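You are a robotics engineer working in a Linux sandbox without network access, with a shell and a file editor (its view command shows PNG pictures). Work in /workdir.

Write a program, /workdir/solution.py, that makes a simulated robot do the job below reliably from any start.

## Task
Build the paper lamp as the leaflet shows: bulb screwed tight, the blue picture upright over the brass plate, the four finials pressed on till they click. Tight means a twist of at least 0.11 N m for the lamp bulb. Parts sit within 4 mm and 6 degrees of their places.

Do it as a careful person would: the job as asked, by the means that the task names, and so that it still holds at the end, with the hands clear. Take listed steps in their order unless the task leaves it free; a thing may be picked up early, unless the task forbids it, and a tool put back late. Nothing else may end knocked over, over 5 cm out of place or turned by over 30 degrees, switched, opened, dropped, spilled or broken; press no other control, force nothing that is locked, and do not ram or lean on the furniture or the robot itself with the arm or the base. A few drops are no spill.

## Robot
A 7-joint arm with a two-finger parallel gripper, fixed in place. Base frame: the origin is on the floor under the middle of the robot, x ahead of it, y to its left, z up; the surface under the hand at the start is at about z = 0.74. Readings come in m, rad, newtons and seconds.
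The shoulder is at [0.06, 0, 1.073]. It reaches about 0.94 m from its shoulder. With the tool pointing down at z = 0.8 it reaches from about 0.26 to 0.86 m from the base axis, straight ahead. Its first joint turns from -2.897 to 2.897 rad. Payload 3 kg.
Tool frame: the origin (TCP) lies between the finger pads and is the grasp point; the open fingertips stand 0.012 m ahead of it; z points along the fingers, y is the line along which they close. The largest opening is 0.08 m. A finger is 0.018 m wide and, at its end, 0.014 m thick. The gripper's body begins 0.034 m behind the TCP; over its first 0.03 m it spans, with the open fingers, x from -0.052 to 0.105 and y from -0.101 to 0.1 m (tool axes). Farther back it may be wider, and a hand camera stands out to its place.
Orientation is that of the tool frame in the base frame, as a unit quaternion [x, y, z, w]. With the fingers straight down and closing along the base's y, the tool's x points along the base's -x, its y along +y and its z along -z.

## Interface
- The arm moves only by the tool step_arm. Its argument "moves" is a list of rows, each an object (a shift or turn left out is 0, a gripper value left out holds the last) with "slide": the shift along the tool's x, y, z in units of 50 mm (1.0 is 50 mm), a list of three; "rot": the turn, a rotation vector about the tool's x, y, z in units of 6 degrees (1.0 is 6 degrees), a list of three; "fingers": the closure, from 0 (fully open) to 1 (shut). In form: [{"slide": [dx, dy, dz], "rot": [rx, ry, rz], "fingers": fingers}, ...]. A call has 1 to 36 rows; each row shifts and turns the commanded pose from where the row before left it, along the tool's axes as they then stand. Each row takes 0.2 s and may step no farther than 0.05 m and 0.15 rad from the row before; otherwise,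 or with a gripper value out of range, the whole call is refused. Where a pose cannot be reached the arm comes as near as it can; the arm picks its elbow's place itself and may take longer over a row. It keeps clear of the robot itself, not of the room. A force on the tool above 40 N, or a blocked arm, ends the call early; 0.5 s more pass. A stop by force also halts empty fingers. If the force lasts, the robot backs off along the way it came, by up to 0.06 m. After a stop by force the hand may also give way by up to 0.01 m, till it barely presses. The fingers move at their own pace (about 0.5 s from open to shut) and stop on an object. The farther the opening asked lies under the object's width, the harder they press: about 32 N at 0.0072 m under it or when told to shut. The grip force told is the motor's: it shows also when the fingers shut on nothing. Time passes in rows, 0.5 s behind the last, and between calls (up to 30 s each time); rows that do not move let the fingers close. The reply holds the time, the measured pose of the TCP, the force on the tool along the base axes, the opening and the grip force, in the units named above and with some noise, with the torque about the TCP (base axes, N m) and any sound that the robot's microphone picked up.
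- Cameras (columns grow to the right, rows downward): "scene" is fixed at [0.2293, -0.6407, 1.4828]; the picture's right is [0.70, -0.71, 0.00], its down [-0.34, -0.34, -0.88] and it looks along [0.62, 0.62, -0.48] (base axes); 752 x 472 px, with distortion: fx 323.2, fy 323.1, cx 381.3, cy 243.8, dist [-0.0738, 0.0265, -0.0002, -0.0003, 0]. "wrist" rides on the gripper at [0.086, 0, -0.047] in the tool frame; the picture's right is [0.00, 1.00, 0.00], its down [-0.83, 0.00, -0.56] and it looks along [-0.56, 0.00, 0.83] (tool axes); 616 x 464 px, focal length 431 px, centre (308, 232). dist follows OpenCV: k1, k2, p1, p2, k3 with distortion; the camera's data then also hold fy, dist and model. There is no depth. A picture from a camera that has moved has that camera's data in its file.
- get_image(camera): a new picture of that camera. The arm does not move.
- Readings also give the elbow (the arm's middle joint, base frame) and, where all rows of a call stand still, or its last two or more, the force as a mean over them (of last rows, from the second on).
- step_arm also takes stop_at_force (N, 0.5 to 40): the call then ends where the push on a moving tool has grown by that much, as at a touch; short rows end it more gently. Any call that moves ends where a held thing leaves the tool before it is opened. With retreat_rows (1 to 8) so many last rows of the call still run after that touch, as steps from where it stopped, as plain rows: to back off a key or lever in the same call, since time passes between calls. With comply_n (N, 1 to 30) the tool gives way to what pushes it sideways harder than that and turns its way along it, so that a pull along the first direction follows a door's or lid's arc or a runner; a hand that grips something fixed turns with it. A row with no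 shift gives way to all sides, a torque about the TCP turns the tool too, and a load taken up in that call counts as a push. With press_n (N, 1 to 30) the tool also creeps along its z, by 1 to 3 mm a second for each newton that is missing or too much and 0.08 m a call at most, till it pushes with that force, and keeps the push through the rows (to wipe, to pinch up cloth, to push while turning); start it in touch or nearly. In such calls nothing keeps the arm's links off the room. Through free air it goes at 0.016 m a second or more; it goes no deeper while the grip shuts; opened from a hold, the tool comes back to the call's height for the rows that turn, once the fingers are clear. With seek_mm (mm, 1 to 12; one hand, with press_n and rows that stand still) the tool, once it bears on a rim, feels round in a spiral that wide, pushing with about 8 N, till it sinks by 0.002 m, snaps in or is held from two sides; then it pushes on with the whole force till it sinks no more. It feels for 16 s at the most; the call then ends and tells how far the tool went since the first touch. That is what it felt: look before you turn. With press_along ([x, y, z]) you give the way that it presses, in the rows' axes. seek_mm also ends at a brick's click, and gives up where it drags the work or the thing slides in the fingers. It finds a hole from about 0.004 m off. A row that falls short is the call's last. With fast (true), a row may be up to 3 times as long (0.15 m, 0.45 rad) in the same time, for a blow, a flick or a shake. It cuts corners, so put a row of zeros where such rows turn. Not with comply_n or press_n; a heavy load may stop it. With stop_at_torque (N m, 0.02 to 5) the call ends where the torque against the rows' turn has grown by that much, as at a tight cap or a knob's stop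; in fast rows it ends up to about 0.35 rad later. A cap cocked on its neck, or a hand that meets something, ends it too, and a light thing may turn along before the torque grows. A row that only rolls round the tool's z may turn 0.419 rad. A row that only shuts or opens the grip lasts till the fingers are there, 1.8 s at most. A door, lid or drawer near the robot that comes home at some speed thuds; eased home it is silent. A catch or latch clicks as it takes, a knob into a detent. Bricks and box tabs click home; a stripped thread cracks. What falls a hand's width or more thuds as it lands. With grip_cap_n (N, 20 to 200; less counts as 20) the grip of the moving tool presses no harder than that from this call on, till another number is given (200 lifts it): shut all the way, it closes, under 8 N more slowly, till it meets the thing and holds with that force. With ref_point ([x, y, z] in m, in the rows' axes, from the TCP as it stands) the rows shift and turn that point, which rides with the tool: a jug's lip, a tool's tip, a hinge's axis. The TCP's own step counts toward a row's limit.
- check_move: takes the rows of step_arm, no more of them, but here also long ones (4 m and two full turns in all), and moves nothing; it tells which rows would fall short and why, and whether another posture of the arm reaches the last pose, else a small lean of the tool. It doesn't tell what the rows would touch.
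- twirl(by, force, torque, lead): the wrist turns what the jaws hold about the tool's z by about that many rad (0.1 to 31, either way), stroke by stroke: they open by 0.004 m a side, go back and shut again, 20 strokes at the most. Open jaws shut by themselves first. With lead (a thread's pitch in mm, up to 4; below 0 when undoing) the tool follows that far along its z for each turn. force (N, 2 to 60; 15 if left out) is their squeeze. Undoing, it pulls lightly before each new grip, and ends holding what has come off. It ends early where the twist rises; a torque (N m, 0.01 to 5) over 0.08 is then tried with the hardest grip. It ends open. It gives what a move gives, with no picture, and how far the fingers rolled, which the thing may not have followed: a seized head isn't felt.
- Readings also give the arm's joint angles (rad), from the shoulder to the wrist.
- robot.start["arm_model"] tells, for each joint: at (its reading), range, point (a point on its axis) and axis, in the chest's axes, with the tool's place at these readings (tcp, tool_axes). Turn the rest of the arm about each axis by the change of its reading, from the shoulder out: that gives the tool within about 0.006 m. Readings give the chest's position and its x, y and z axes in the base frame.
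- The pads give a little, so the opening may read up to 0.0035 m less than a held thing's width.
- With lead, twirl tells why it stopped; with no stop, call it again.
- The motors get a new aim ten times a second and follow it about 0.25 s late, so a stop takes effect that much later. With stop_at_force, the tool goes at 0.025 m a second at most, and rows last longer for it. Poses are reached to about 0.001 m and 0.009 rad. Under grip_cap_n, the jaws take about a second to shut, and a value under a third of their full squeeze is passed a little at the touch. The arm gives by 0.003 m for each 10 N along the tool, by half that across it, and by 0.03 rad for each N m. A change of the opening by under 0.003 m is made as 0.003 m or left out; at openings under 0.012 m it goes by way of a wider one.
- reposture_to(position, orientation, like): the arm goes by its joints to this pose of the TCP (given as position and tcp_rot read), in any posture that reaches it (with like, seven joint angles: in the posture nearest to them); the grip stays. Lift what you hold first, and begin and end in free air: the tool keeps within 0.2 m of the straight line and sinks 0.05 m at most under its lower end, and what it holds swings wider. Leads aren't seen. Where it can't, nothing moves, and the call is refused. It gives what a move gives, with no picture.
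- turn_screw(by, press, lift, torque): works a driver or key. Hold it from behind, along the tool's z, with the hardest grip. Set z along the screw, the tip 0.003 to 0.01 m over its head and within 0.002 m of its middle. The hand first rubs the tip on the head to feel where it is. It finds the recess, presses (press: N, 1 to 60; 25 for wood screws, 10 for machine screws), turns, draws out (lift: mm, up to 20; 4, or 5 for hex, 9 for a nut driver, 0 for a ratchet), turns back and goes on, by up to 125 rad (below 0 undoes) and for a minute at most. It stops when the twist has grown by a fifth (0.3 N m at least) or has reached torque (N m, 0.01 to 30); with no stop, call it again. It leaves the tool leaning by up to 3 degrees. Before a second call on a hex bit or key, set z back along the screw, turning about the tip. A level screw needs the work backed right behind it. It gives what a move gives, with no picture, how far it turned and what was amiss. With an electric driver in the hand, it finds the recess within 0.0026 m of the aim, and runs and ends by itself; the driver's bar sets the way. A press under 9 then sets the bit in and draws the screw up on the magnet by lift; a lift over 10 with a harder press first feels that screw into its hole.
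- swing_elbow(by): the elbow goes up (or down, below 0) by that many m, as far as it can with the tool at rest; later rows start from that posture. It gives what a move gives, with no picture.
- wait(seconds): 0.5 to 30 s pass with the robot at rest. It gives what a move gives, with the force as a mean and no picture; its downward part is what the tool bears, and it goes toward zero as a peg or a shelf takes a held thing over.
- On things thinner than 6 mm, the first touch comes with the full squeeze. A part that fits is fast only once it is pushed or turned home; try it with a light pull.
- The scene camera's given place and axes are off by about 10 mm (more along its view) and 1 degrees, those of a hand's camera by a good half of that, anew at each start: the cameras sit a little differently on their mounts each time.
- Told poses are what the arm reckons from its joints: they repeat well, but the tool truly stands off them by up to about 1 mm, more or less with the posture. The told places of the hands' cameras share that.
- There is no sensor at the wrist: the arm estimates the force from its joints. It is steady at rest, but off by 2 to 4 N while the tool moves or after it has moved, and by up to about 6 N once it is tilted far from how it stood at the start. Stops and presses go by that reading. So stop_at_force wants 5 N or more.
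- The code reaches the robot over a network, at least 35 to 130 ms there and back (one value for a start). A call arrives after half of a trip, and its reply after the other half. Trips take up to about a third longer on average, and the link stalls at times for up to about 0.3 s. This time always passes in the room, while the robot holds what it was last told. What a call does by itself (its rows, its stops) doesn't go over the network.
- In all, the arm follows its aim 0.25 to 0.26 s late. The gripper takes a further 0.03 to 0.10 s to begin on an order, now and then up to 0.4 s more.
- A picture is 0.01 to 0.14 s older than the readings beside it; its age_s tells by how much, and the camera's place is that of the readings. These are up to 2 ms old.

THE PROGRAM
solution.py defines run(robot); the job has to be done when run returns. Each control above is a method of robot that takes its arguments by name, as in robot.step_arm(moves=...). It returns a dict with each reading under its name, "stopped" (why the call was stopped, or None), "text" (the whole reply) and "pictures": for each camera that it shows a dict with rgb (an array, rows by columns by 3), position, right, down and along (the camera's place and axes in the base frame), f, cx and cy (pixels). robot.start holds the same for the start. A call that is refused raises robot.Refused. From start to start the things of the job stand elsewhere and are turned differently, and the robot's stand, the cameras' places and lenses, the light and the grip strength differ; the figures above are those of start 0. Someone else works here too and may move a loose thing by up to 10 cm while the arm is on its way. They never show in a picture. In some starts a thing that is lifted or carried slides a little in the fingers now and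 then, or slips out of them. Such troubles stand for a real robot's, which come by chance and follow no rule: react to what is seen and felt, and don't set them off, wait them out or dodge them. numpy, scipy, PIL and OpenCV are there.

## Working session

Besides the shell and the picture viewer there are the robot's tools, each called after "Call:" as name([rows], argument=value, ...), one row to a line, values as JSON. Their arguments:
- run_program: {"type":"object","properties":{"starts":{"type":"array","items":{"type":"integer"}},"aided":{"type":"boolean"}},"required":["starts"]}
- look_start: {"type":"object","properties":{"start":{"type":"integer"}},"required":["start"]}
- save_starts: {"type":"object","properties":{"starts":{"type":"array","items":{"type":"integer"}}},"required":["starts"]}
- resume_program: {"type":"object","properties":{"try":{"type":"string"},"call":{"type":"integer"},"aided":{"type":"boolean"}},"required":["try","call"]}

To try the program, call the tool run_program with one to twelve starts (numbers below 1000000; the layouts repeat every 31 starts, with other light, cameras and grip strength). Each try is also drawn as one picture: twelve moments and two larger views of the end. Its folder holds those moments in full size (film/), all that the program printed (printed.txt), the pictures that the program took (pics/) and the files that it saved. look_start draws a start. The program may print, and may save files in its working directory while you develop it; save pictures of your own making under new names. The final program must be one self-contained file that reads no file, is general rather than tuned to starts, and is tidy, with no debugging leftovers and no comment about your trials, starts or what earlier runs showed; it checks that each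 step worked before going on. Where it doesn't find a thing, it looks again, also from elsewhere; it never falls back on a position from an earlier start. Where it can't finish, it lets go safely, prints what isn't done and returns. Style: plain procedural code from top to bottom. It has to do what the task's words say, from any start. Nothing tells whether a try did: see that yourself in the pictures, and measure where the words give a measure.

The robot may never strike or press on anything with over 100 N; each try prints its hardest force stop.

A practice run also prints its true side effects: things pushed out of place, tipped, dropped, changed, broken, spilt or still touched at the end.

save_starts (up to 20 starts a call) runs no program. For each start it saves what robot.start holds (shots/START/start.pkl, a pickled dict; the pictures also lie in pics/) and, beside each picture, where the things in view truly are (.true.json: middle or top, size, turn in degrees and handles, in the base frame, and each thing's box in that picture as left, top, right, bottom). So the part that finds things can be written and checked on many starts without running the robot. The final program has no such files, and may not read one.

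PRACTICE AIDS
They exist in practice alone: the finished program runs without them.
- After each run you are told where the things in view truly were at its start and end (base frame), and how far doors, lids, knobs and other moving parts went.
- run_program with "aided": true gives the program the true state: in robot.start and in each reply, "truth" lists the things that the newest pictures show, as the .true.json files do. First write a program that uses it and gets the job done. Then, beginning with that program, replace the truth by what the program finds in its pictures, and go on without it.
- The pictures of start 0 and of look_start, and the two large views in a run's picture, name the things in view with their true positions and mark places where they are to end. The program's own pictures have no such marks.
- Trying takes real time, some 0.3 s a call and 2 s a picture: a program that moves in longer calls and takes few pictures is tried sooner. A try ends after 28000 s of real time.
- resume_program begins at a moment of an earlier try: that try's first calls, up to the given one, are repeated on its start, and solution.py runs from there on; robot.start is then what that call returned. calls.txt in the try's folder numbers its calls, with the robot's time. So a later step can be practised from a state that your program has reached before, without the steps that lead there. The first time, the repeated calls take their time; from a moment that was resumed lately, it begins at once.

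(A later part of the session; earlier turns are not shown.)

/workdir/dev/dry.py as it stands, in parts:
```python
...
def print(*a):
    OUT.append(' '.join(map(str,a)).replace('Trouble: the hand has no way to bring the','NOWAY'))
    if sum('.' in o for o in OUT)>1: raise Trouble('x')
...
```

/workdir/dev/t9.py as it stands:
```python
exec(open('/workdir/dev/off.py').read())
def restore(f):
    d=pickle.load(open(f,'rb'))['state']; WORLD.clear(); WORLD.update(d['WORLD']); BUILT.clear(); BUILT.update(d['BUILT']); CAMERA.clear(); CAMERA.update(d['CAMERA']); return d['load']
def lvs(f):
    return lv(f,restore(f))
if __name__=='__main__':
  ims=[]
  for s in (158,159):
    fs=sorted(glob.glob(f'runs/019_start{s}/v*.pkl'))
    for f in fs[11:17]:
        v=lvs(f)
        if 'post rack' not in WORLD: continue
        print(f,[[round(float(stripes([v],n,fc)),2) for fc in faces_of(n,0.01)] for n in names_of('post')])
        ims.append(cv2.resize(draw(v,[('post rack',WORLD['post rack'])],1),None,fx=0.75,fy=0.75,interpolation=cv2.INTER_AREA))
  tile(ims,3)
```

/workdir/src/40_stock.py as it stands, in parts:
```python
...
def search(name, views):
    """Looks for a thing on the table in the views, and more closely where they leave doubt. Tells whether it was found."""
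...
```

```bash
cd /workdir && cat src/60_job.py; cat dev/log.py; cat dev/ed.py dev/lg.sh
```

```text
# ---------------------------------------------------------------- making room

def distances(points, names):
    """How far each point (..., 3) lies from the nearest of some things."""
    poses, halves = world_boxes([name for name in WORLD if name not in names])
    local = np.einsum("bji,...bj->...bi", poses[:, :3, :3], points[..., None, :] - poses[:, :3, 3])
    return np.linalg.norm(np.maximum(np.abs(local) - halves, 0), axis=-1).min(-1)


def spread_out(places, costs, spacing, count):
    """The cheapest of some places, no two of them closer than spacing."""
    chosen = []
    while len(chosen) < count and np.isfinite(costs).any():
        chosen.append(places[costs.argmin()])
        costs = np.where(np.linalg.norm(places - chosen[-1], axis=1) < spacing, np.inf, costs)
    return chosen


def loose_small():
    return [name for name in ("bulb", *FINIALS) if name in WORLD and name not in BUILT]


def foresee(site):
    """Puts a stand-in for the finished lamp at a site, or (None) takes it away. Returns the things that it replaces."""
    WORLD.pop("lamp", None)
    if site is None:
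        return ()
    WORLD["lamp"] = site @ shift(-Z * 0.033)
    return "base", "frame", "bulb", *POSTS, *PANELS


def awkwardness(name, site=None):
    """The cost of the best grip on a lying thing: as things stand, or beside the finished lamp at a site."""
    skip = (name, *foresee(site))
    costs = [rate_takes(WORLD[name] @ grips, width, skip)[1].min() for grips, width in shifting_grips(name)]
    foresee(None)
    return min(cost + 0.4 * rank for rank, cost in enumerate(costs))


def lamp_site():
    """The pose nearest to the base's at which the arm reaches all round the lamp, and past it to the finials."""
    base = WORLD["base"]
    centres = np.vstack([base[:3, 3], STATE["ground"] + Z * base[2, 3]])
    slab = centres[:, None] + np.mgrid[-0.08:0.081:0.02, -0.08:0.081:0.02, -0.025:0].reshape(3, -1).T @ base[:3, :3].T
    radius, moved = np.linalg.norm(centres[:, :2], axis=1), np.linalg.norm(centres - centres[0], axis=1)
    lacks = [radius - 0.73, 0.5 - radius, 0.225 - np.linalg.norm(centres - WORLD["frame"][:3, 3], axis=1),
             0.135 - distances(centres + Z * 0.1, POSTS + PANELS), 0.21 - distances(centres + Z * 0.18, ["leaflet"]),
             centres[:, 0].min() + 0.04 * (moved > 0) - centres[:, 0]]
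    blocked = (moved > 0) & (distances(slab, ["post rack", "panel rack", "block", "frame"]).min(1) < 0.012)
    crowded = sum(distances(slab, [name]).min(1) < 0.012 for name in loose_small())
    costs = 10 * np.maximum(lacks, 0).sum(0) + moved + (moved > 0) * (0.02 + 0.05 * crowded) + blocked
    sites = [pose_of(base[:3, :3], centre) for centre in spread_out(centres, np.where(costs < costs.min() + 0.35, costs, np.inf), 0.035, 20)]
    hemmed_in = [name for name in at_hand(FINIALS) if np.isinf(awkwardness(name))]
    return next((site for site in sites if all(np.isfinite(awkwardness(name, site)) for name in hemmed_in)), sites[0])


def better_places(name, wanted, site):
    """Poses for a lying thing in the most open places, and the cost of taking it there by one of the wanted grips."""
    middle, skip = middle_of(name), (name, *foresee(site))
    others = [other for other in WORLD if other not in (name, "table")]
    places = STATE["ground"] + Z * middle[2, 3]
    free, radius = distances(places, others), np.linalg.norm(places[:, :2], axis=1)
    hand, forearm = places + Z * 0.08, places * (0.8, 0.8, 1) + Z * 0.25
    lacks = [2 * (0.06 - free), 0.12 - distances(hand, others), 0.1 - distances(forearm, others), 0.4 - radius, radius - 0.68]
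    places = spread_out(places, np.where(free > 0.02 + GRIPS[kind_of(name)][1], np.maximum(lacks, 0).sum(0), np.inf), 0.08, 5)
    goals = np.array([upright(*place, yaw) for place in places for yaw in np.arange(12) * 30 * DEG]) @ invert(middle) @ WORLD[name]
    costs = np.min([rate_takes(goals @ grip, open_width(name), skip)[1] for grip in wanted], 0)
    foresee(None)
    return goals, np.minimum(costs, 5)


def shift_aside(name, wanted, site=None):
    """Lays a thing where the hand can take it by a wanted grip, now or beside the lamp at a site. Tells whether it could."""
    goals, costs = better_places(name, wanted, site)
    for grips, width in shifting_grips(name):
        grips = np.array(grips)[np.argsort(rate_takes(WORLD[name] @ grips, width, [name])[1])[:8]]
        cost, grip, joints, index = best_transfer(name, grips, width, goals, 0, costs)
        if np.isfinite(cost):
            take(name, grip, width, joints, slack=width)
            put_down(goals[index])
            return True
    return False


def clear_site(site):
    """Moves the small things that are where the base is to go, or that the hand could not get at beside the lamp."""
    for name in loose_small():
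        covered = apart(site, WORLD["base"]) > 0.004 and np.abs(apply(invert(site), middle_of(name)[:3, 3])[:2]).max() < 0.115
        if covered or name != "bulb" and awkwardness(name, site) > 1.8:
            shift_aside(name, sorted(grips_for(name), key=lambda grip: (WORLD[name] @ grip)[2, 2])[:6], site)


def make_room():
    site = lamp_site()
    clear_site(site)
    if apart(site, WORLD["base"]) > 0.004:
        cost, grip, joints, _ = best_transfer("base", grips_for("base"), open_width("base"), [site], 0)
        if np.isinf(cost):
            raise Trouble("the hand cannot get at the base")
        take("base", grip, open_width("base"), joints)
        put_down(site)
        clear_site(WORLD["base"])


# ---------------------------------------------------------------- building

def at_hand(names):
    names = [name for name in names if name in WORLD and name not in BUILT]
    if not names:
        raise Trouble("a part is not to be seen")
    return names


def fetch(names, seats):
    """Takes the handiest of some parts for the handiest of some seats, and returns that seat; None if there is no way."""
    goals = [WORLD["base"] @ seat for seat in seats]
    plans = [(*best_transfer(name, grips_for(name), open_width(name), goals, DEPTHS[kind_of(name)]), name) for name in at_hand(names)]
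    cost, grip, joints, index, name = min(plans, key=lambda plan: plan[0])
    if np.isfinite(cost):
        take(name, grip, open_width(name), joints)
        return seats[index]


def seat_cost(name, grip, seats):
    return rate_puts([WORLD["base"] @ seat @ grip for seat in seats], open_width(name), DEPTHS[kind_of(name)], [name])[1].min()


def lay_ready(names, seats):
    """Lays one of some finials, or the bulb, so that it can be taken by a grip that serves one of the seats."""
    for name in at_hand(names):
        wanted = [grip for grip in grips_for(name) if (WORLD[name] @ grip)[2, 2] < -0.6 and np.isfinite(seat_cost(name, grip, seats))]
        if wanted and shift_aside(name, wanted):
            return
    raise Trouble(f"the hand cannot get at the {kind_of(names[0])}")


def mount(names, seats):
    seat = fetch(names, seats)
    if seat is None and names == ["bulb"]:
        lay_ready(names, seats)
        seat = fetch(names, seats)
    if seat is None:
        raise Trouble(f"the hand has no way to bring the {kind_of(names[0])} to its seat")
    put_in(seat)


def mount_finial(seats, other_seats):
    """A finial lies, so the hand comes to its peg from the side; where it cannot, it changes its grip on another peg."""
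    for _ in range(3):
        parked = [name for name in at_hand(FINIALS) if WORLD[name][2, 3] > TABLE + 0.1]
        seat = fetch(parked or FINIALS, seats)
        if seat is not None:
            return put_in(seat)
        seat = fetch(FINIALS, other_seats) if other_seats and not parked else None
        if seat is not None:
            park(seat)
        else:
            lay_ready(FINIALS, seats + other_seats)
    raise Trouble("the hand has no way to bring the finial to its peg")


def tighten_bulb():
    def above(yaw):
        return from_above(apply(WORLD["bulb"], Z * 0.047), yaw)

    yaws = np.arange(12) * 30 * DEG
    index, joints = best_path([take_path(above(yaw)) for yaw in yaws], 0, open_width("bulb"), ["bulb"])
    fingers(open_width("bulb"))
    travel(take_path(above(yaws[index]))[0], joints[0])
    expect("base", [look()])
    start = above(yaws[index])
    slide(start, 0.005, stop_at_force=10)
    for _ in range(4):
        tight = STATE["tight"] = "rose to the torque" in call("twirl", by=25, force=15, torque=0.2, lead=3)["text"]
        if tight:
            break
    STATE["aim"] = measured()
    sunk = start[2, 3] - measured()[2, 3]
    BUILT["bulb"] = shift(Z * 0.001) if tight else shift(-Z * sunk) @ BUILT["bulb"]
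    WORLD.update(with_parts("base", WORLD["base"]))
    fingers(0.06)
    nudge(Z * 0.07)
    if not tight:
        raise Trouble("the bulb does not get tight")


def far_first(seats):
    return sorted(seats, key=lambda seat: -np.linalg.norm((WORLD["base"] @ seat)[:2, 3]))


def spun(seat, count):
    return [seat @ turn(Z * 2 * np.pi * index / count) for index in range(count)]


def recover():
    """Puts back what the hand holds, and looks for the loose things again."""
    if STATE["load"]:
        put_back()
    if "picture" in STATE:
        look_again()


def persist(step, *arguments):
    """Does a step; after trouble it recovers and tries again."""
    for attempt in range(6):
        try:
            if attempt:
                recover()
            return step(*arguments)
        except Trouble as trouble:
            print(f"Trouble: {trouble}.")
            STATE["troubles"] += 1
    raise Trouble("the trouble does not pass")


def stand_clear():
    """Puts back what the hand holds, or else sets it on whatever is below, and raises the hand."""
    with suppress(Trouble):
        if STATE["load"]:
            put_back()
    with suppress(Trouble):
        if STATE["load"]:
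            nudge(-Z * 0.5, 0.005, stop_at_force=6)
            let_go(measured() @ STATE["load"][1])
    with suppress(Trouble):
        nudge(Z * 0.05, stop_at_force=10)


def build():
    persist(take_stock)
    persist(make_room)
    persist(mount, ["bulb"], spun(shift(Z * 0.01), 18))
    persist(tighten_bulb)
    corners = [turn(Z * side * QUARTER) @ shift((-0.06, -0.06, 0)) for side in range(4)]
    sides = [turn(Z * side * QUARTER) @ shift((0, -0.06, 0)) for side in range(4)]
    for seat in far_first(corners):
        persist(mount, POSTS, [seat])
    lattices = [name for name in PANELS if name != STATE["picture"]]
    for seat in far_first(sides[1:]):
        persist(mount, lattices, [seat])
    persist(mount, [STATE["picture"]], sides[:1])
    persist(mount, ["frame"], spun(shift(Z * 0.16), 2))
    sideways = [from_above(Z * 0.013, 0, pitch) for pitch in (QUARTER, -QUARTER)]
    pegs = sorted((spun(shift(Z * 0.172) @ corner, 16) for corner in far_first(corners)),
                  key=lambda seats: -min(seat_cost("finial", grip, seats) for grip in sideways))
    for index, seats in enumerate(pegs):
        persist(mount_finial, seats, sum(pegs[index + 1:], []))


def run(robot):
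    STATE.update(robot=robot, reply=robot.start, load=None, snapped=False, tight=False, troubles=0)
    STATE["aim"] = measured()
    load_arm(robot.start)
    CAMERA.update(mount=invert(measured()) @ camera_pose(robot.start["pictures"]["wrist"]), error=np.eye(4))
    WORLD["table"] = shift(Z * TABLE)
    try:
        build()
        missing = inspect(PARTS[1:])
    except Trouble:
        stand_clear()
        missing = [name for name in PARTS if name not in BUILT]
    undone = [f"the {name.replace(':', ' ')} is not in place" for name in missing] + ["the bulb is not tight"] * (not STATE["tight"])
    print(f"Not done: {'; '.join(undone)}." if undone else "The lamp is built.")


# ---- dev logging (appended after src)
import pickle, time, builtins, json
np.set_printoptions(precision=2, suppress=True, linewidth=220)
_LOG=open('log.txt','w')
def L(*a):
    builtins.print('%6.1f'%STATE['reply']['clock'],*a,file=_LOG); _LOG.flush()
def print(*a):
    L('PRINT',*a); builtins.print('%.0f'%STATE['reply']['clock'],*a)
_STD=('clock','position','tcp_rot','contact_force','ft_torque','grip_width','grasp_force','joint angles','elbow','chest position','chest axes','mean force',"joints allow a turn about the tool's z of")
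_N=[0]; _TR={}
_KIND={'paper lamp base':'base','lamp post':'post','white lattice panel':'panel','blue picture panel':'panel','lamp top frame':'frame','lamp bulb':'bulb','brass finial':'finial'}
_MID={'base':-0.006,'post':0.0835,'panel':0.079,'frame':0.029,'bulb':0.033,'finial':0.016}
def _truth(r):
    T=r.get('truth') or []
    return T['things'] if isinstance(T,dict) else T
class _Robot:
    def __init__(s,r): s.r=r; s.start=r.start; s.Refused=r.Refused
    def __getattr__(s,k):
        def f(**a):
            _N[0]+=1; r=getattr(s.r,k)(**a)
            if k=='get_image':
                r['read']={k:v for k,v in STATE['reply'].items() if k not in('pictures',)}; r['state']=dict(WORLD=dict(WORLD),BUILT=dict(BUILT),CAMERA=dict(CAMERA),load=STATE['load'],HOMES=dict(HOMES),STATE={k:v for k,v in STATE.items() if k not in('robot','reply')})
                pickle.dump(r,open('v%03d.pkl'%_N[0],'wb')); _TR['now']=_truth(r); L('  #%d picture'%_N[0])
            elif k!='wait':
                x=[l[:75] for l in r['text'].split('\n') if l.split(':')[0] not in _STD and l.strip() and not l.startswith('truth')]
                o={q:v for q,v in a.items() if q not in('moves','position','orientation','like','press_along')}
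                L('  #%d'%_N[0],k[:4],o or '',np.array(r['position'])*1000,'F',np.array(r['contact_force']).round(0),'g %.1f'%(r['grip_width']*1000),x or '')
            return r
        return f
def _vs(name,pose):
    k=kind_of(name); T=[t for t in _TR.get('now',[]) if _KIND.get(t['name'])==k]
    if not T: return ''
    m=apply(pose,Z*_MID[k]); t=min(T,key=lambda t:np.linalg.norm(m-t['centre']))
    return 'est-true %s dyaw %.1f tilt est %.1f true %s'%((m-t['centre'])*1000,wrap(yaw_of(pose)-t['yaw']*DEG)/DEG,np.arccos(min(pose[2,2],1))/DEG,t['tilt'])
def _wrap(fn,before=None,after=None):
    f=globals()[fn]
    def g(*a,**k):
        if before: before(*a,**k)
        r=f(*a,**k)
        if after: after(r,*a,**k)
        return r
    globals()[fn]=g
_F=[]
_wrap('fit',after=lambda r,*a,**k:_F.append((round(float(r[1]),2),int(r[2]))))
_wrap('follow',after=lambda r,n,v,*a:L('follow',n,r,_F[-1:],_vs(n,WORLD[n]) if len(v)==1 else ''))
_wrap('search',before=lambda *a:_F.clear(),after=lambda r,n,v:L('search',n,r,sorted(_F)[::-1][:3],WORLD[n][:3,3]*1000 if r else ''))
def _cl0(v): _TR['held']=STATE['load'][1]; _F.clear()
def _cl1(r,v):
    d=STATE['load'][1]@invert(_TR['held']); L('load',STATE['load'][0],_F,'change',d[:3,3]*1000,Rotation.from_matrix(d[:3,:3]).as_rotvec()/DEG,_vs(STATE['load'][0],v['tool']@STATE['load'][1]))
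_wrap('check_load',_cl0,_cl1)
_wrap('take',before=lambda n,g,w,j,**k:L('TAKE',n,'at',WORLD[n][:3,3]*1000,'lean %.0f'%(np.arccos(min(1,-(WORLD[n]@g)[2,2]))/DEG),'skew %.0f'%(np.arcsin(min(1,abs(g[2,1])))/DEG),'w %.0f'%(w*1000)))
_wrap('lower',after=lambda r,*a:L('lower rest %.1f'%(r*1000)))
_wrap('enter',after=lambda r,g,*a:L('enter',r,'%.1f'%(height_over(g)*1000)))
_wrap('sits_right',after=lambda r,n,v:L('sits',n,r,_F[-1]))
_wrap('put_down',before=lambda g:L('PUT DOWN',g[:3,3]*1000))
_wrap('turn_to_match',after=lambda r,n,s,p:L('match',n,np.array(s),r))
_wrap('lamp_site',after=lambda r:L('SITE',r[:3,3]*1000,'from',WORLD['base'][:3,3]*1000))
_wrap('take_stock',after=lambda r,*a:pickle.dump(dict(WORLD=dict(WORLD),ground=STATE['ground'],picture=STATE['picture'],start={k:v for k,v in STATE['robot'].start.items() if k!='pictures'},reply={k:v for k,v in STATE['reply'].items() if k!='pictures'},CAMERA=dict(CAMERA)),open('stock.pk','wb')))
_run=run
def run(robot):
    t=time.time(); _run(_Robot(robot)); L('real',time.time()-t)
def sub(f,a,b):
    f='/workdir/'+f; s=open(f).read(); assert s.count(a)==1,(f,s.count(a),a); open(f,'w').write(s.replace(a,b))
def redef(f,name,new):
    import re
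    f='/workdir/'+f; s=open(f).read(); m=re.search(r'^def %s\(.*?(?=\n\n\n|\Z)'%name,s,re.S|re.M); assert m,name
    open(f,'w').write(s[:m.start()]+new.strip('\n')+('\n' if m.end()==len(s) else '')+s[m.end():] if new else s[:m.start()]+s[m.end()+3:])
# lg.sh RUNDIR FROM TO [all]: compact log
f=$(ls -d /workdir/runs/*_start$1 | tail -1)/log.txt
awk -v a=$2 -v b=$3 '$1>=a && $1<=b' $f | if [ -n "$4" ]; then cat; else grep -v "picture$" | grep -v "step  \[\|repo  \["; fi | sed "s/stopped in row \([0-9]*\): the force on the tool changed.*/STOP\1/; s/'stop_at_force'/saf/; s/est-true/e-t/; s/tilt est/tilt/; s/  */ /g" | cut -c1-170
```

```bash
cd /workdir && grep -n "PRINT" runs/025_start219/log.txt | head -5; python3 dev/slip.py 'runs/025*' | head -60; cat dev/slip.py; cat dev/sh.py
```

```text
29:  52.9 PRINT Trouble: the panel rack is not to be seen.
316: 552.3 PRINT Trouble: the panel slipped out of the fingers.
369: 629.0 PRINT Trouble: a part is not to be seen.
402: 674.4 PRINT Trouble: the fingers did not get hold of the panel.
432: 712.5 PRINT Trouble: the fingers did not get hold of the panel.
219 | bu . | po . | po . | po . | po . | pa . | pa .
220 | bu -2,0,0 | po . | po . | po . . | po . | pa . | pa . | pa . | pa . | fr . | fi . | fi . | fi . | fi . | fi .
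221 | bu . | po . | po . | po . . | po . | pa . | pa 0,0,5 | pa 1,2,0 | pa . | fr . | fi 0,1,2 | fi 1,2,-0 | fi . | fi 3,2,-0 | fi -1,2,2
222 | bu . | po . | po . | po . | po . | pa . | pa . | pa . | pa . | fr . | fi . | fi . | fi . | fi . | fi .
223 | bu . | po . | po . | po -2,-1,-1 | po . | pa 0,-1,4 | pa 1,0,5 | pa . | pa 1,0,3 | fr . | fi . | fi 1,-2,5 | fi . | fi . | fi .
225 | bu . | po . | po . | po . | po . | pa . | pa . | pa . | pa 2,-1,0 | fr . | fi . | fi . | fi . | fi .
229 | bu . | po . | po . | po . | po . | pa . | pa . | pa . | pa . | fr . | fi . | fi 3,0,2 | fi . | fi .
232 | bu -2,1,0 | po . | po . | po . | po . | pa . | pa . | pa 2,-1,6 | pa . | fr . | fi -2,1,-0 | fi -2,1,-0 | fi . | fi .
233 | bu -2,0,-0 | po . | po . | po . | po . | pa . | pa . | pa . | pa . | fr . | fi . | fi -2,-1,0 | fi . | fi .
235 | bu . | po . | po . | po . | po . | pa . | pa . | pa -2,0,1 | pa -2,0,0 | fr . | fi . | fi . | fi . | fi .
246 | bu -3,-1,2 | po -2,-2,-0 | po -3,-2,-0 | po -3,-2,0 | po . | pa . | pa . | pa -2,-1,0 | pa -2,-1,-0 | fr -2,-1,-1 | fi . | fi 1,-1,-3 | fi 2,-3,-3 | fi 1,-2,3
247 | bu . | po . | po . | po . | po . | pa . | pa . | pa . | pa . | fr . | fi . | fi . | fi . | fi .
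exec(open('/workdir/dev/off.py').read())
np.set_printoptions(precision=1)
KIND={'paper lamp base':'base','lamp post':'post','white lattice panel':'panel','blue picture panel':'panel','lamp top frame':'frame','lamp bulb':'bulb','brass finial':'finial'}
MID={'base':-0.006,'post':0.0835,'panel':0.079,'frame':0.029,'bulb':0.033,'finial':0.016}
first=True
for d in sorted(glob.glob(sys.argv[1])):
    out=[];last=None
    for f in sorted(glob.glob(d+'/v*.pkl')):
        r=pickle.load(open(f,'rb')); ld=r['state']['load']
        if not ld: last=None; continue
        T=r['truth']; T=T['things'] if isinstance(T,dict) else T; k=kind_of(ld[0]); T=[t for t in T if KIND.get(t['name'])==k]
        
        if not T: continue
        tool=camera_pose(r['pictures']['wrist'])@invert(r['state']['CAMERA']['mount'])
        if last is None or nm!=ld[0]: nm=ld[0]; last=ld[1]; out.append('| '+ld[0][:2]); ref=None
        m=apply(tool@last,Z*MID[k]); t=min(T,key=lambda t:np.linalg.norm(m-t['centre']))
        e=(apply(invert(tool),t['centre'])-apply(last,Z*MID[k]))*1000
        out.append('%.0f,%.0f,%.0f'%tuple(e) if np.abs(e).max()>2 else '.')
    print(d[-3:],' '.join(out).replace('-0,','0,'))
# sh.py START n1 n2 ...: overlay of the believed world on logged pictures
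__name__='x'
exec(open('/workdir/dev/t9.py').read())
d=sorted(glob.glob(f'/workdir/runs/*{sys.argv[1]}' if '_' in sys.argv[1] else f'/workdir/runs/*_start{sys.argv[1]}'))[-1]; ims=[]
for n in sys.argv[2:]:
    raw=n.endswith('r'); v=lvs(d+'/v%03d.pkl'%int(n.rstrip('r')))
    things=[('base',WORLD['base'])] if 'base' in WORLD else []
    things+=[(k,p) for k,p in WORLD.items() if kind_of(k) in('finial','bulb','frame') and k not in BUILT]
    if v['load']: things.append((v['load'][0],v['tool']@v['load'][1]))
    im=draw(v,[] if raw else things,1); cv2.putText(im,n,(5,20),0,0.7,(0,255,255),2); ims.append(im)
tile(ims,2,'/tmp/m2.png')
```

```bash
cd /workdir && cat dev/t9.py dev/off.py; cat dev/dry.py dev/dryall.sh; ls runs | tail -30
```

```text
exec(open('/workdir/dev/off.py').read())
def restore(f):
    d=pickle.load(open(f,'rb'))['state']; WORLD.clear(); WORLD.update(d['WORLD']); BUILT.clear(); BUILT.update(d['BUILT']); CAMERA.clear(); CAMERA.update(d['CAMERA']); return d['load']
def lvs(f):
    return lv(f,restore(f))
if __name__=='__main__':
  ims=[]
  for s in (158,159):
    fs=sorted(glob.glob(f'runs/019_start{s}/v*.pkl'))
    for f in fs[11:17]:
        v=lvs(f)
        if 'post rack' not in WORLD: continue
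        print(f,[[round(float(stripes([v],n,fc)),2) for fc in faces_of(n,0.01)] for n in names_of('post')])
        ims.append(cv2.resize(draw(v,[('post rack',WORLD['post rack'])],1),None,fx=0.75,fy=0.75,interpolation=cv2.INTER_AREA))
  tile(ims,3)
# offline harness: exec the sources, replay pickled pictures
import glob,pickle,time,sys
for f in sorted(glob.glob('/workdir/src/*.py')): exec(compile(open(f).read(),f,'exec'))
np.set_printoptions(precision=4, suppress=True, linewidth=200)
class Fake:
    def get_image(s,camera): return s.d
    def wait(s,seconds): return s.d['read']
FAKE=Fake()
_s=pickle.load(open('/workdir/shots/0/start.pkl','rb')); STATE['reply']=_s; MOUNT=invert(measured())@camera_pose(_s['pictures']['wrist']); load_arm(_s)
def lv(f,load=None):
    FAKE.d=pickle.load(open(f,'rb')); CAMERA.setdefault('mount',MOUNT); STATE.update(robot=FAKE,reply=FAKE.d['read'],load=load,width=0,snapped=False); v=look(); v['rgb']=FAKE.d['pictures']['wrist']['rgb']; return v
def draw(v,things,sc=2,crop=None):
    im=cv2.resize(np.ascontiguousarray(v['rgb'][:,:,::-1]),None,fx=sc,fy=sc,interpolation=cv2.INTER_CUBIC)
    for n,p in things:
        P,N,C,L=outline(v,with_parts(n,p))
        if not len(P): continue
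        px=project(v,P); o,s=find_edges(v,px,N,C,2.5)
        for q,a,b in zip(px,o,s): cv2.circle(im,tuple(int(a) for a in np.round(((q+0.5)*sc-0.5)*4)),4,(0,255,0) if b*ramp(abs(a),2,1)>0.5 else (0,0,255),-1,cv2.LINE_AA,2)
    if crop is not None:
        c=(project(v,crop[0])*sc).astype(int); h=crop[1]; im=cv2.copyMakeBorder(im,h,h,h,h,0); c=np.clip(c,0,np.array(im.shape[1::-1])-2*h); im=im[c[1]:c[1]+2*h,c[0]:c[0]+2*h]
    return im
def tile(ims,cols,out='/tmp/m1.png'):
    ims=list(ims)
    while len(ims)%cols: ims.append(ims[0]*0)
    cv2.imwrite(out,np.vstack([np.hstack(ims[i:i+cols]) for i in range(0,len(ims),cols)]))
# kinematic dry run of the planner on the 31 layouts
exec(open('/workdir/dev/off.py').read())
import json,os,builtins
np.set_printoptions(precision=3)
class Rb:
    class Refused(Exception): pass
    def __init__(s,st): s.q=np.array(st['joint angles']); s.w=0.08; s.obj=0; s.P=forward(s.q[None])[0][0]; s.bad=0
    def r(s,text=''): return {'position':s.P[:3,3],'tcp_rot':Rotation.from_matrix(s.P[:3,:3]).as_quat(),'grip_width':s.w,'joint angles':s.q,'stopped':None,'text':text,'clock':0}
    def wait(s,**k): return s.r()
    def twirl(s,**k): return s.r('rose to the torque')
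    def reposture_to(s,position,orientation,like): s.q=np.array(like); s.P=pose_of(Rotation.from_quat(orientation).as_matrix(),position); return s.r()
    def step_arm(s,moves,**k):
        for m in moves:
            s.P=s.P@shift(np.array(m.get('slide',(0,0,0)))*0.05)@turn(np.array(m.get('rot',(0,0,0)))*6*DEG)
            if 'fingers' in m: s.w=max(0.08*(1-m['fingers']),s.obj if m['fingers']==1 else 0)
        q,e=inverse(s.P[None],s.q[None],15); s.q=q[0]
        if e[0]>0.002: OUT.append('IK!')
        return s.r('snap')
OUT=[]
def print(*a):
    OUT.append(' '.join(map(str,a)).replace('Trouble: the hand has no way to bring the','NOWAY'))
    if sum('.' in o for o in OUT)>1: raise Trouble('x')
look=lambda:{}; follow=lambda *a:True; check_load=lambda v:None; look_again=lambda:None
def lower(goal): slide(tool_for(goal)); return 0
def enter(goal,depth,floor): slide(tool_for(goal)); return True
inspect=lambda n:[]
_take=take
def take(n,g,w,j,slack=0):
    STATE['robot'].obj=GRIPS[kind_of(n)][1]-0.001; OUT.append('%s%s/%.0f'%(n[0]+n[1]+n[-1],'w%.0f'%(w*1000) if abs(w-open_width(n))>0.001 else '',np.arccos(min(1,-(WORLD[n]@g)[2,2]))/DEG)); _take(n,g,w,j,slack)
_pd=put_down
def put_down(g): OUT.append('->%.0f'%(apart(g,HOMES[STATE["load"][0]])*1000)); _pd(g)
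_pk=park
def park(g): OUT.append('park'); _pk(g)
LEAF=json.load(open('/workdir/dev/leaf.json')) if os.path.exists('/workdir/dev/leaf.json') else {}
def layout(s):
    T={}
    for c in('scene','wrist'):
        for t in json.load(open(f'/workdir/shots/{s}/pics/000_{c}.true.json'))['things']: T[tuple(t['centre'])]=t
    T=list(T.values()); W={}; k=0
    for t in T:
        c=t['centre']; n=t['name']; a=t['yaw']*DEG
        if n=='paper lamp base': W['base']=upright(c[0],c[1],0.773,a)
        if n=='lamp top frame': W['frame']=upright(c[0],c[1],0.74,a)
        if n=='lamp post' and abs(a)<0.1: x,y=c[0],c[1]-0.365
        if n=='brass finial': W['finial:%d'%k]=upright(*c,a)@turn(Y*QUARTER)@shift(-Z*0.016); k+=1
        if n=='lamp bulb': W['bulb']=upright(c[0],c[1],0.7555,LEAF.get('b%d'%s,(s*97)%360)*DEG)@turn(Y*75*DEG)@shift(-Z*0.033)
    W.update(with_parts('post rack',upright(x,y+0.29,0.764,0))); W.update(with_parts('panel rack',upright(x-0.06,y-0.27,0.768,-QUARTER))); W['block']=upright(x-0.22,y-0.15,0.764,0)
    far=max(p[0,3]+(0.1 if n=='base' else 0.03) for n,p in W.items() if abs(p[1,3]-y)<0.25)
    l=LEAF.get(str(s),(max(x+0.12,far+0.01),y,-90)); W['leaflet']=upright(l[0],l[1],0.74,l[2]*DEG)@turn(-X*27*DEG)
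    return W
def dry(s,rng=None):
    st=pickle.load(open(f'/workdir/shots/{s}/start.pkl','rb')); load_arm(st); WORLD.clear(); BUILT.clear(); STATE.clear(); OUT.clear()
    rb=Rb(st); STATE.update(robot=rb,reply=rb.r(),load=None,aim=rb.P,snapped=False,troubles=0,picture='panel:0'); CAMERA.update(mount=MOUNT,error=np.eye(4))
    WORLD["table"]=shift(Z*TABLE)
    f=f'/workdir/dev/stock/{s}.pk'
    if os.path.exists(f): d=pickle.load(open(f,'rb')); WORLD.update(d['WORLD']); STATE['picture']=d['picture']
    else: WORLD.update(layout(s))
    if rng is not None: rng(s)
    STATE["ground"] = ground_covered()
    global take_stock; take_stock=lambda *a:None; t=time.time()
    try: build(); ok='ok'
    except Trouble: ok='FAILED'
    builtins.print(s,ok,'%.0fs'%(time.time()-t),' '.join(o for o in OUT if not(o[:2] in('po','pa','fr') and '/' in o and int(o.split('/')[1])<16))[:420],flush=True)
if __name__=='__main__':
    for s in map(int,sys.argv[1:]): dry(s)
export OMP_NUM_THREADS=1 OPENBLAS_NUM_THREADS=1; cd /workdir
(python3 dev/dry.py $(seq 0 2 30) > /tmp/d0.txt 2>&1 &  python3 dev/dry.py $(seq 1 2 30) > /tmp/d1.txt 2>&1; wait); cat /tmp/d0.txt /tmp/d1.txt | sort -n
020_start176
020_start177
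020_start178
021_start175
022_start175
023_start168
024_start179
024_start180
024_start181
024_start182
024_start183
024_start184
024_start185
024_start186
024_start189
024_start190
024_start192
024_start196
025_start219
025_start220
025_start221
025_start222
025_start223
025_start225
025_start229
025_start232
025_start233
025_start235
025_start246
025_start247
```

```bash
cd /workdir && bash dev/lg.sh 219 480 560 all; bash dev/lg.sh 219 0 55 | head; bash dev/lg.sh 233 0 70 | head -20;  bash dev/lg.sh 235 0 70 | head
```

```text
 482.6 enter True 2.7
 482.6 #245 step {saf: 6} [552.3 -1.7 929.2] F [-0. -0. 0.] g 19.7 ['STOP6
 484.4 lower rest 1.3
 484.4 #246 step [552.3 -1.7 929.2] F [-0. -0. -0.] g 35.7 
 485.4 #247 step [551.4 -1.2 988.8] F [-0. 0. -0.] g 35.7 
 487.0 #248 repo [ 524.8 57.9 1135.2] F [ 1. 1. -1.] g 35.7 
 490.0 #250 picture
 490.0 follow base True [(0.99, 1208)] e-t [-0.15 1.27 -0.08] dyaw 0.2 tilt 0.0 true 0
 490.0 sits post:0 True (1.0, 120)
 490.0 TAKE panel:1 at [ 664.69 -269.68 745.99] lean 0 skew 0 w 30
 490.0 #251 step [ 524.8 57.7 1135.1] F [ 1. 1. -1.] g 29.6 
 492.4 #252 repo [ 664.3 -269.9 968. ] F [-1. 0. -0.] g 29.6 
 494.7 #253 step [ 664.9 -270.1 933.1] F [ 0. -0. 0.] g 29.6 
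 495.7 #254 step {saf: 10} [ 664.7 -269.8 898.3] F [-0. 1. -0.] g 29.6 
 497.9 #255 step [ 664.6 -269.8 898.4] F [-0. 1. -0.] g 4.4 
 498.9 #256 step [ 664.9 -269.5 938.3] F [ 0. -0. -1.] g 4.4 
 500.6 #257 step [ 664.4 -269.4 1159.7] F [0. 1. 0.] g 4.4 
 503.2 #258 repo [ 673.7 56.3 1160.7] F [ 0. -1. -1.] g 4.4 
 507.6 #259 step [ 673.9 55.9 1117.8] F [ 0. 1. -0.] g 4.4 
 509.8 #261 picture
 509.8 load panel:1 [(0.93, 323), (0.93, 329), (0.93, 327), (0.75, 253), (0.72, 241), (0.93, 323)] change [ 0.12 -0.11 0.34] [-0.02 0. -0. ] e-t [-0.22 -0.67 0.01] dyaw -
 509.8 follow base True [(0.85, 775)] e-t [-0.18 0.72 -0.08] dyaw 0.2 tilt 0.0 true 0
 509.8 #262 step {saf: 8} [ 674.2 55.6 1102.3] F [ 0. 0. -1.] g 4.4 
 511.5 #263 step [ 673.3 54.5 1099.8] F [ 0. -0. -0.] g 4.4 
 512.3 #264 step [ 673.5 54.7 1098.5] F [ 0. -1. -2.] g 4.4 
 513.1 #265 step [ 673.1 55.8 1095.7] F [-0. 1. -1.] g 4.4 
 513.9 #266 step {saf: 5} [ 673.3 55.4 1073.5] F [ 1. 0. -0.] g 4.4 
 519.1 enter True 147.8
 519.1 #267 step {saf: 6} [672.9 55.4 937.1] F [ 1. -1. -1.] g 4.4 
 526.5 #268 step {saf: 6} [673.9 55.2 926.8] F [-0. 2. -0.] g 4.4 ['STOP15
 530.1 lower rest 1.1
 530.1 #269 step [673.1 55.3 926.1] F [-1. 0. -1.] g 30.4 
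 531.1 #270 step [672.9 55.1 986.6] F [0. 0. 0.] g 30.4 
 532.7 #271 repo [ 524.7 58.1 1135. ] F [ 1. 0. -1.] g 30.4 
 536.9 #273 picture
 536.9 follow base True [(0.99, 1175)] e-t [ 0.23 1.04 -0.08] dyaw 0.2 tilt 0.0 true 0
 536.9 sits panel:1 True (1.0, 205)
 536.9 TAKE panel:2 at [ 714.69 -270.15 745.99] lean 0 skew 0 w 30
 536.9 #274 step [ 524.7 57.7 1135.1] F [ 1. 0. -1.] g 30.4 
 538.7 #275 repo [ 714.6 -270.3 967.9] F [ 0. -0. 0.] g 30.4 
 541.0 #276 step [ 715. -270.2 933.3] F [-1. 0. -0.] g 30.4 
 542.0 #277 step {saf: 10} [ 715.2 -270.2 897.9] F [-1. 0. -0.] g 30.4 
 544.2 #278 step [ 715.2 -270.2 897.9] F [-1. 0. -0.] g 4.4 
 545.2 #279 step [ 714.8 -270. 938. ] F [ 2. -0. -2.] g 4.0 
 546.8 #280 step [ 714.5 -270.2 1159.7] F [-1. 1. -2.] g 4.0 
 549.2 #281 repo [ 643.6 -41.2 1167.8] F [-1. 3. 1.] g 0.0 ['heard: thud', 'stopped: the held thing left the tool; the commanded pose is now the measur']
 551.3 #282 step [ 644.3 -44.9 1166.9] F [-0. -0. -1.] g 30.0 
 552.3 PRINT Trouble: the panel slipped out of the fingers.
 552.3 #283 repo [ 470.9 99.2 1211.3] F [ 1. 1. -1.] g 30.0 
 559.0 #285 picture
 559.0 #286 repo [ 457.6 -205.2 1210.3] F [-0. 2. -0.] g 30.0 
 52.9 search leaflet True [(0.7, 2096), (0.46, 1363), (0.44, 1271)] [865.93 133.08 740.01]
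 52.9 search frame True [(0.93, 4065), (0.85, 3757)] [588.79 359.4 740.03]
 52.9 search panel rack False [(0.32, 809), (0.15, 521), (0.13, 398)] 
 52.9 PRINT Trouble: the panel rack is not to be seen.
 53.9 search leaflet False [(0.39, 731), (0.37, 1334), (0.35, 1139)] 
 53.9 PRINT Trouble: the leaflet is not to be seen.
 54.7 search leaflet False [(0.41, 1455), (0.39, 1380), (0.37, 573)] 
 54.7 PRINT Trouble: the leaflet is not to be seen.
```

```bash
cd /workdir && cat > dev/gw.py <<'E'
import glob,re,sys,collections
for d in sorted(glob.glob(sys.argv[1])):
    L=open(d+'/log.txt').read().split('\n'); name=None; seq=[]
    out=[]
    for l in L:
        m=re.search(r'TAKE (\w+)',l)
        if m:
            if name: out.append((name,seq))
            name=m.group(1); seq=[]; continue
        m=re.search(r'\] g ([\d.]+)',l)
        if m and name: seq.append((float(m.group(1)),l.split()[0],l))
    out.append((name,seq))
    W={'base':32,'bulb':38,'post':20,'panel':5,'frame':14,'finial':18}
    for n,s in out:
        if n is None: continue
        i=next((i for i in range(1,len(s)) if s[i][0]<s[i-1][0]-5 and i>2),None)
        if i is None: continue
        g0=s[i][0]; gs=[]
        for g,t,l in s[i:]:
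            if g>g0+5: break
            gs.append(g)
        if max(gs[:6])-min(gs[:6])>0.25: print(d[-3:],n,s[i][1],gs[:9])
E
python3 dev/gw.py 'runs/02[045]*'
```

```text
167 panel 528.1 [4.6, 4.3, 4.3, 4.3, 4.3, 4.3, 4.3, 4.3, 4.3]
167 panel 659.0 [4.6, 4.6, 4.6, 4.6, 4.6, 4.3, 4.3, 4.3, 4.3]
168 finial 778.4 [17.3, 17.3, 17.3, 16.9, 16.9, 16.2, 16.2, 16.2, 16.2]
172 base 133.1 [31.9, 31.9, 0.0]
173 finial 130.9 [17.0, 17.0, 16.5, 16.5, 16.5, 16.5, 16.5]
173 bulb 160.6 [36.2, 0.0]
173 post 370.6 [19.8, 7.0]
174 base 115.4 [30.8, 29.5, 29.5, 29.5, 29.5]
175 base 147.1 [30.7, 29.4, 29.4, 29.4, 29.4, 29.4, 29.4]
175 post 315.9 [19.5, 19.5, 19.5, 19.5, 19.8, 19.5, 19.5]
178 base 98.7 [30.8, 29.5, 29.5, 29.5, 29.5, 29.5, 29.5]
180 bulb 93.5 [36.0, 36.0, 36.0, 36.0, 36.0, 36.3, 36.3, 36.3, 36.3]
180 post 231.6 [19.5, 19.8, 19.8, 19.8, 19.8, 19.8, 19.8, 19.8, 19.8]
181 frame 618.8 [13.6, 13.6, 13.9, 13.6, 13.6, 13.6, 13.6, 13.6, 13.6]
181 finial 741.0 [16.9, 0.0]
181 finial 876.0 [16.9, 0.0]
183 post 221.2 [19.5, 19.9, 19.9, 19.9, 19.9, 19.9, 19.9, 19.9, 19.9]
183 post 292.8 [19.5, 19.9, 19.9, 19.9, 19.9, 19.9, 19.9, 19.9, 19.9]
183 frame 545.5 [14.0, 14.0, 13.7, 14.0, 14.0, 14.0, 14.0, 14.0, 14.0]
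186 finial 100.9 [16.9, 16.9, 16.6, 16.6, 16.6, 16.6, 16.6]
186 finial 130.3 [16.9, 16.6, 16.6, 16.6, 16.6, 16.6, 16.6]
186 post 282.9 [19.4, 6.8]
186 finial 782.2 [16.9, 16.9, 0.0]
186 finial 870.6 [16.6, 16.2, 16.2, 16.2, 16.2, 16.2, 16.2, 16.2, 16.2]
189 base 162.8 [30.9, 29.6, 29.6, 29.6, 29.6, 29.6, 29.6, 29.6, 29.6]
196 panel 535.3 [4.4, 4.4, 4.4, 3.9, 3.9, 3.9, 3.9, 3.9, 3.9]
219 panel 544.2 [4.4, 4.0, 4.0, 0.0]
220 base 172.4 [30.6, 29.5, 29.5, 29.5, 29.5, 29.5, 29.5]
221 finial 803.3 [31.6, 31.6, 31.6, 31.0, 31.0, 31.0, 31.0]
223 bulb 149.6 [37.1, 37.1, 37.1, 36.8, 36.8, 36.8, 36.8]
223 post 428.0 [19.7, 0.0]
223 finial 766.8 [17.1, 16.8, 16.8, 16.8, 16.8, 16.8, 16.8, 16.8, 16.8]
232 base 103.1 [30.8, 29.5, 29.5, 29.5, 29.5]
232 finial 786.9 [31.7, 0.0]
232 finial 837.9 [31.7, 30.8, 30.8, 30.1, 30.1, 30.1, 30.1, 29.9, 29.7]
235 frame 737.0 [14.0, 14.0, 14.0, 13.6, 13.6, 13.6, 13.6, 13.6, 13.6]
246 base 146.8 [30.8, 29.4, 29.4, 29.4, 29.4, 29.4, 29.4]
```

```bash
cd /workdir && grep -n "picture" runs/025_start247/log.txt | sed -n '20,50p' | tr '\n' ' '; grep -n "TAKE panel" runs/025_start247/log.txt; grep "load panel" -B1 runs/025_start247/log.txt | grep picture
```

```text
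99: 160.3   #89 picture 109: 174.7   #99 picture 123: 191.6   #110 picture 128: 196.2   #114 picture 138: 297.2   #123 picture 145: 306.8   #130 picture 159: 323.4   #141 picture 165: 330.1   #145 picture 172: 340.9   #152 picture 186: 361.5   #163 picture 192: 367.3   #167 picture 201: 382.8   #176 picture 257: 445.1   #229 picture 263: 452.7   #233 picture 272: 465.4   #242 picture 286: 483.3   #253 picture 299: 504.8   #264 picture 314: 532.5   #276 picture 327: 551.7   #287 picture 342: 577.0   #299 picture 355: 595.7   #310 picture 370: 622.2   #322 picture 383: 639.1   #333 picture 398: 664.6   #345 picture 404: 669.8   #349 picture 412: 681.2   #357 picture 425: 699.2   #368 picture 431: 705.7   #372 picture 440: 720.7   #381 picture 457: 741.9   #394 picture 467: 758.6   #404 picture 289: 483.3 TAKE panel:2 at [ 714.79 -169.71  746.  ] lean 0 skew 0 w 30
317: 532.5 TAKE panel:3 at [ 764.79 -169.69  746.  ] lean 0 skew 0 w 30
345: 577.0 TAKE panel:1 at [ 664.79 -169.73  746.  ] lean 0 skew 0 w 30
373: 622.2 TAKE panel:0 at [ 614.79 -169.76  746.  ] lean 0 skew 0 w 30
 504.8   #264 picture
 551.7   #287 picture
 595.7   #310 picture
 639.1   #333 picture
```

```bash
cd /workdir && grep -n "match post:3" -A8 runs/025_start247/log.txt | head -12; python3 dev/sh.py 247 264r 333r 345r 276r
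```

```text
47:  83.2 match post:3 [-1.  0.  1. -2.] True
48-  83.2   #44 repo  [ 723.9  109.3 1083.6] F [1. 2. 0.] g 50.0 
49-  86.0   #45 repo  [ 562.1 -169.5 1080.6] F [ 0.  1. -0.] g 50.0 
50-  89.3   #47 picture
51-  89.3 SITE [610.81 192.13 773.07] from [610.81 192.13 773.07]
52-  89.3 TAKE finial:0 at [814.22 173.18 749.  ] lean 15 skew 15 w 34
53-  89.3   #48 step  [ 562.2 -169.4 1080.3] F [-1.  0.  0.] g 34.0 
54-  94.6   #49 repo  [811.9 178.7 823.7] F [ 1. -2.  0.] g 34.0 
55-  98.4   #51 picture
```

View /tmp/m2.png

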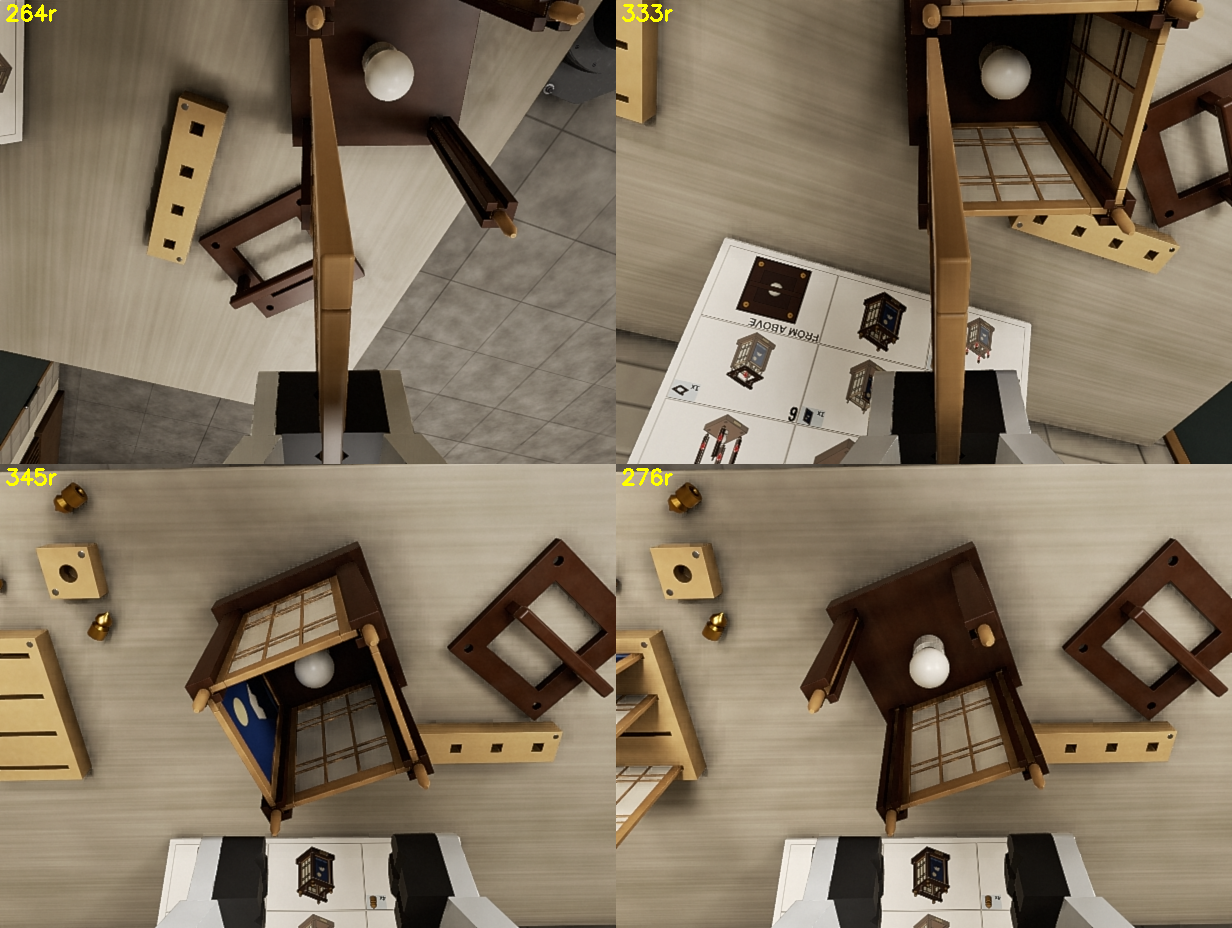

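```bash
cd /workdir && python3 dev/slip.py 'runs/02[04]*' | grep -v "^... \(| .. \. *\)*$" | cut -c1-230
```

```text
167 | bu . . | po 1,2,-1 . | po . . | po . . | po . . | pa -3,1,0 . | pa . . -32,0,-14 -35,1,-18 | pa 1,1,9 2,1,9 | pa . . | pa . . | pa . . .
168 | bu . . | po . . | po . . | po . . | po . . | pa . . | pa . . | pa . . | pa . . | fr . . | fi . . -3,0,-3 -2,0,-4 | fi . . | fi . -11,0,-1 -5,0,-1 -5,0,5 | fi . . .
169 | bu . . | po . . | po . . | po . . | po . . | pa . . | pa 3,-1,0 2,1,4 | pa 2,-1,0 2,1,5 5,1,4 6,1,4 | pa -2,0,-21 -2,1,-21 -1,1,-22 -1,1,-21
170 | bu . . | po . . 2,-2,-0 . | po 0,-2,-0 . | po . . 1,-1,-3 1,-1,-4
171 | bu . . | po . . | po . . | po . . | po . . | pa . . | pa 3,-1,-0 . | pa 2,-1,0 . | pa 2,-1,-1 3,0,-0 | fr . . | fi . .
173 | bu . . | po . . | po . . | po . .
174 | bu -2,1,-0 . | po . . | po . . | po 0,-1,-2 1,0,-2 | po . . | pa . . | pa . . | pa . . | pa . . | fr . . | fi -3,1,0 . -2,0,-3 -1,1,-3 | fi . . | fi . . | fi . . | fi . . .
175 | bu . . | po . . | po . 2,1,-2 | po . . | po . . | pa -1,3,1 . | pa 2,0,1 . | pa 2,0,-0 2,1,1 2,2,-0 3,2,-1
177 | bu . . | po . . | po . . | po . . | po . . | pa -2,0,-0 . | pa . . | pa . . | pa . 0,0,8 | fr . . | fi -2,0,-2 . | fi -2,0,-1 . | fi . . | fi -3,0,-1 -3,-1,0
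178 | bu -3,1,-1 -2,2,-1 | po . . | po -2,1,-1 . | po 0,0,-2 . | po -2,1,-3 . -2,2,-3 | pa . . | pa . . | pa . . | pa . . | fr . . | fi . -2,0,-3 | fi . -1,0,-3 | fi . -1,0,-3 | fi . -1,1,-3 .
180 | bu -2,2,1 | po 0,3,0 | po 0,2,0 | po . | po . | pa . | pa . | pa . | pa . | fr . | fi . | fi . | fi -2,2,0 | fi .
181 | bu . | po . | po . | po . | po . | pa . | pa . | pa . | pa -1,0,4 | fr . | fi . | fi . | fi . | fi . | fi .
182 | bu -2,2,-0 | po . | po . | po . | po . | pa . | pa . | pa . | pa . | fr . | fi . | fi -2,1,-0 | fi -1,1,-2 | fi . | fi -2,1,-2
183 | bu 2,-1,-0 | po . | po 2,-1,0 | po . | po . | pa . | pa . | pa . | pa . | fr . | fi . | fi . | fi . | fi .
184 | bu . . | bu . .
185 | bu . | po . | po . | po . | po . | pa 2,-2,1 | pa . | pa . | pa . | fr -2,-1,-0 | fi . | fi . | fi .
186 | bu . | po . | po . | po . | po 0,1,2 | pa . | pa . | pa . | pa . | fr . | fi . | fi . | fi . | fi .
189 | bu . | po . | po . | po . . | po . . | po 2,0,-1 2,0,-1 | po 2,0,-1 . | po . 2,0,-1 | po 2,0,-1
190 | bu . | po . | po . | po . . | po . 2,-1,-0 | po . . | po . 2,-1,-0 | po . . | po .
196 | bu . | po . | po . | po . | po . | pa . | pa . | pa . | pa 0,0,9 | fr . | fi . | fi . | fi . | fi .
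```

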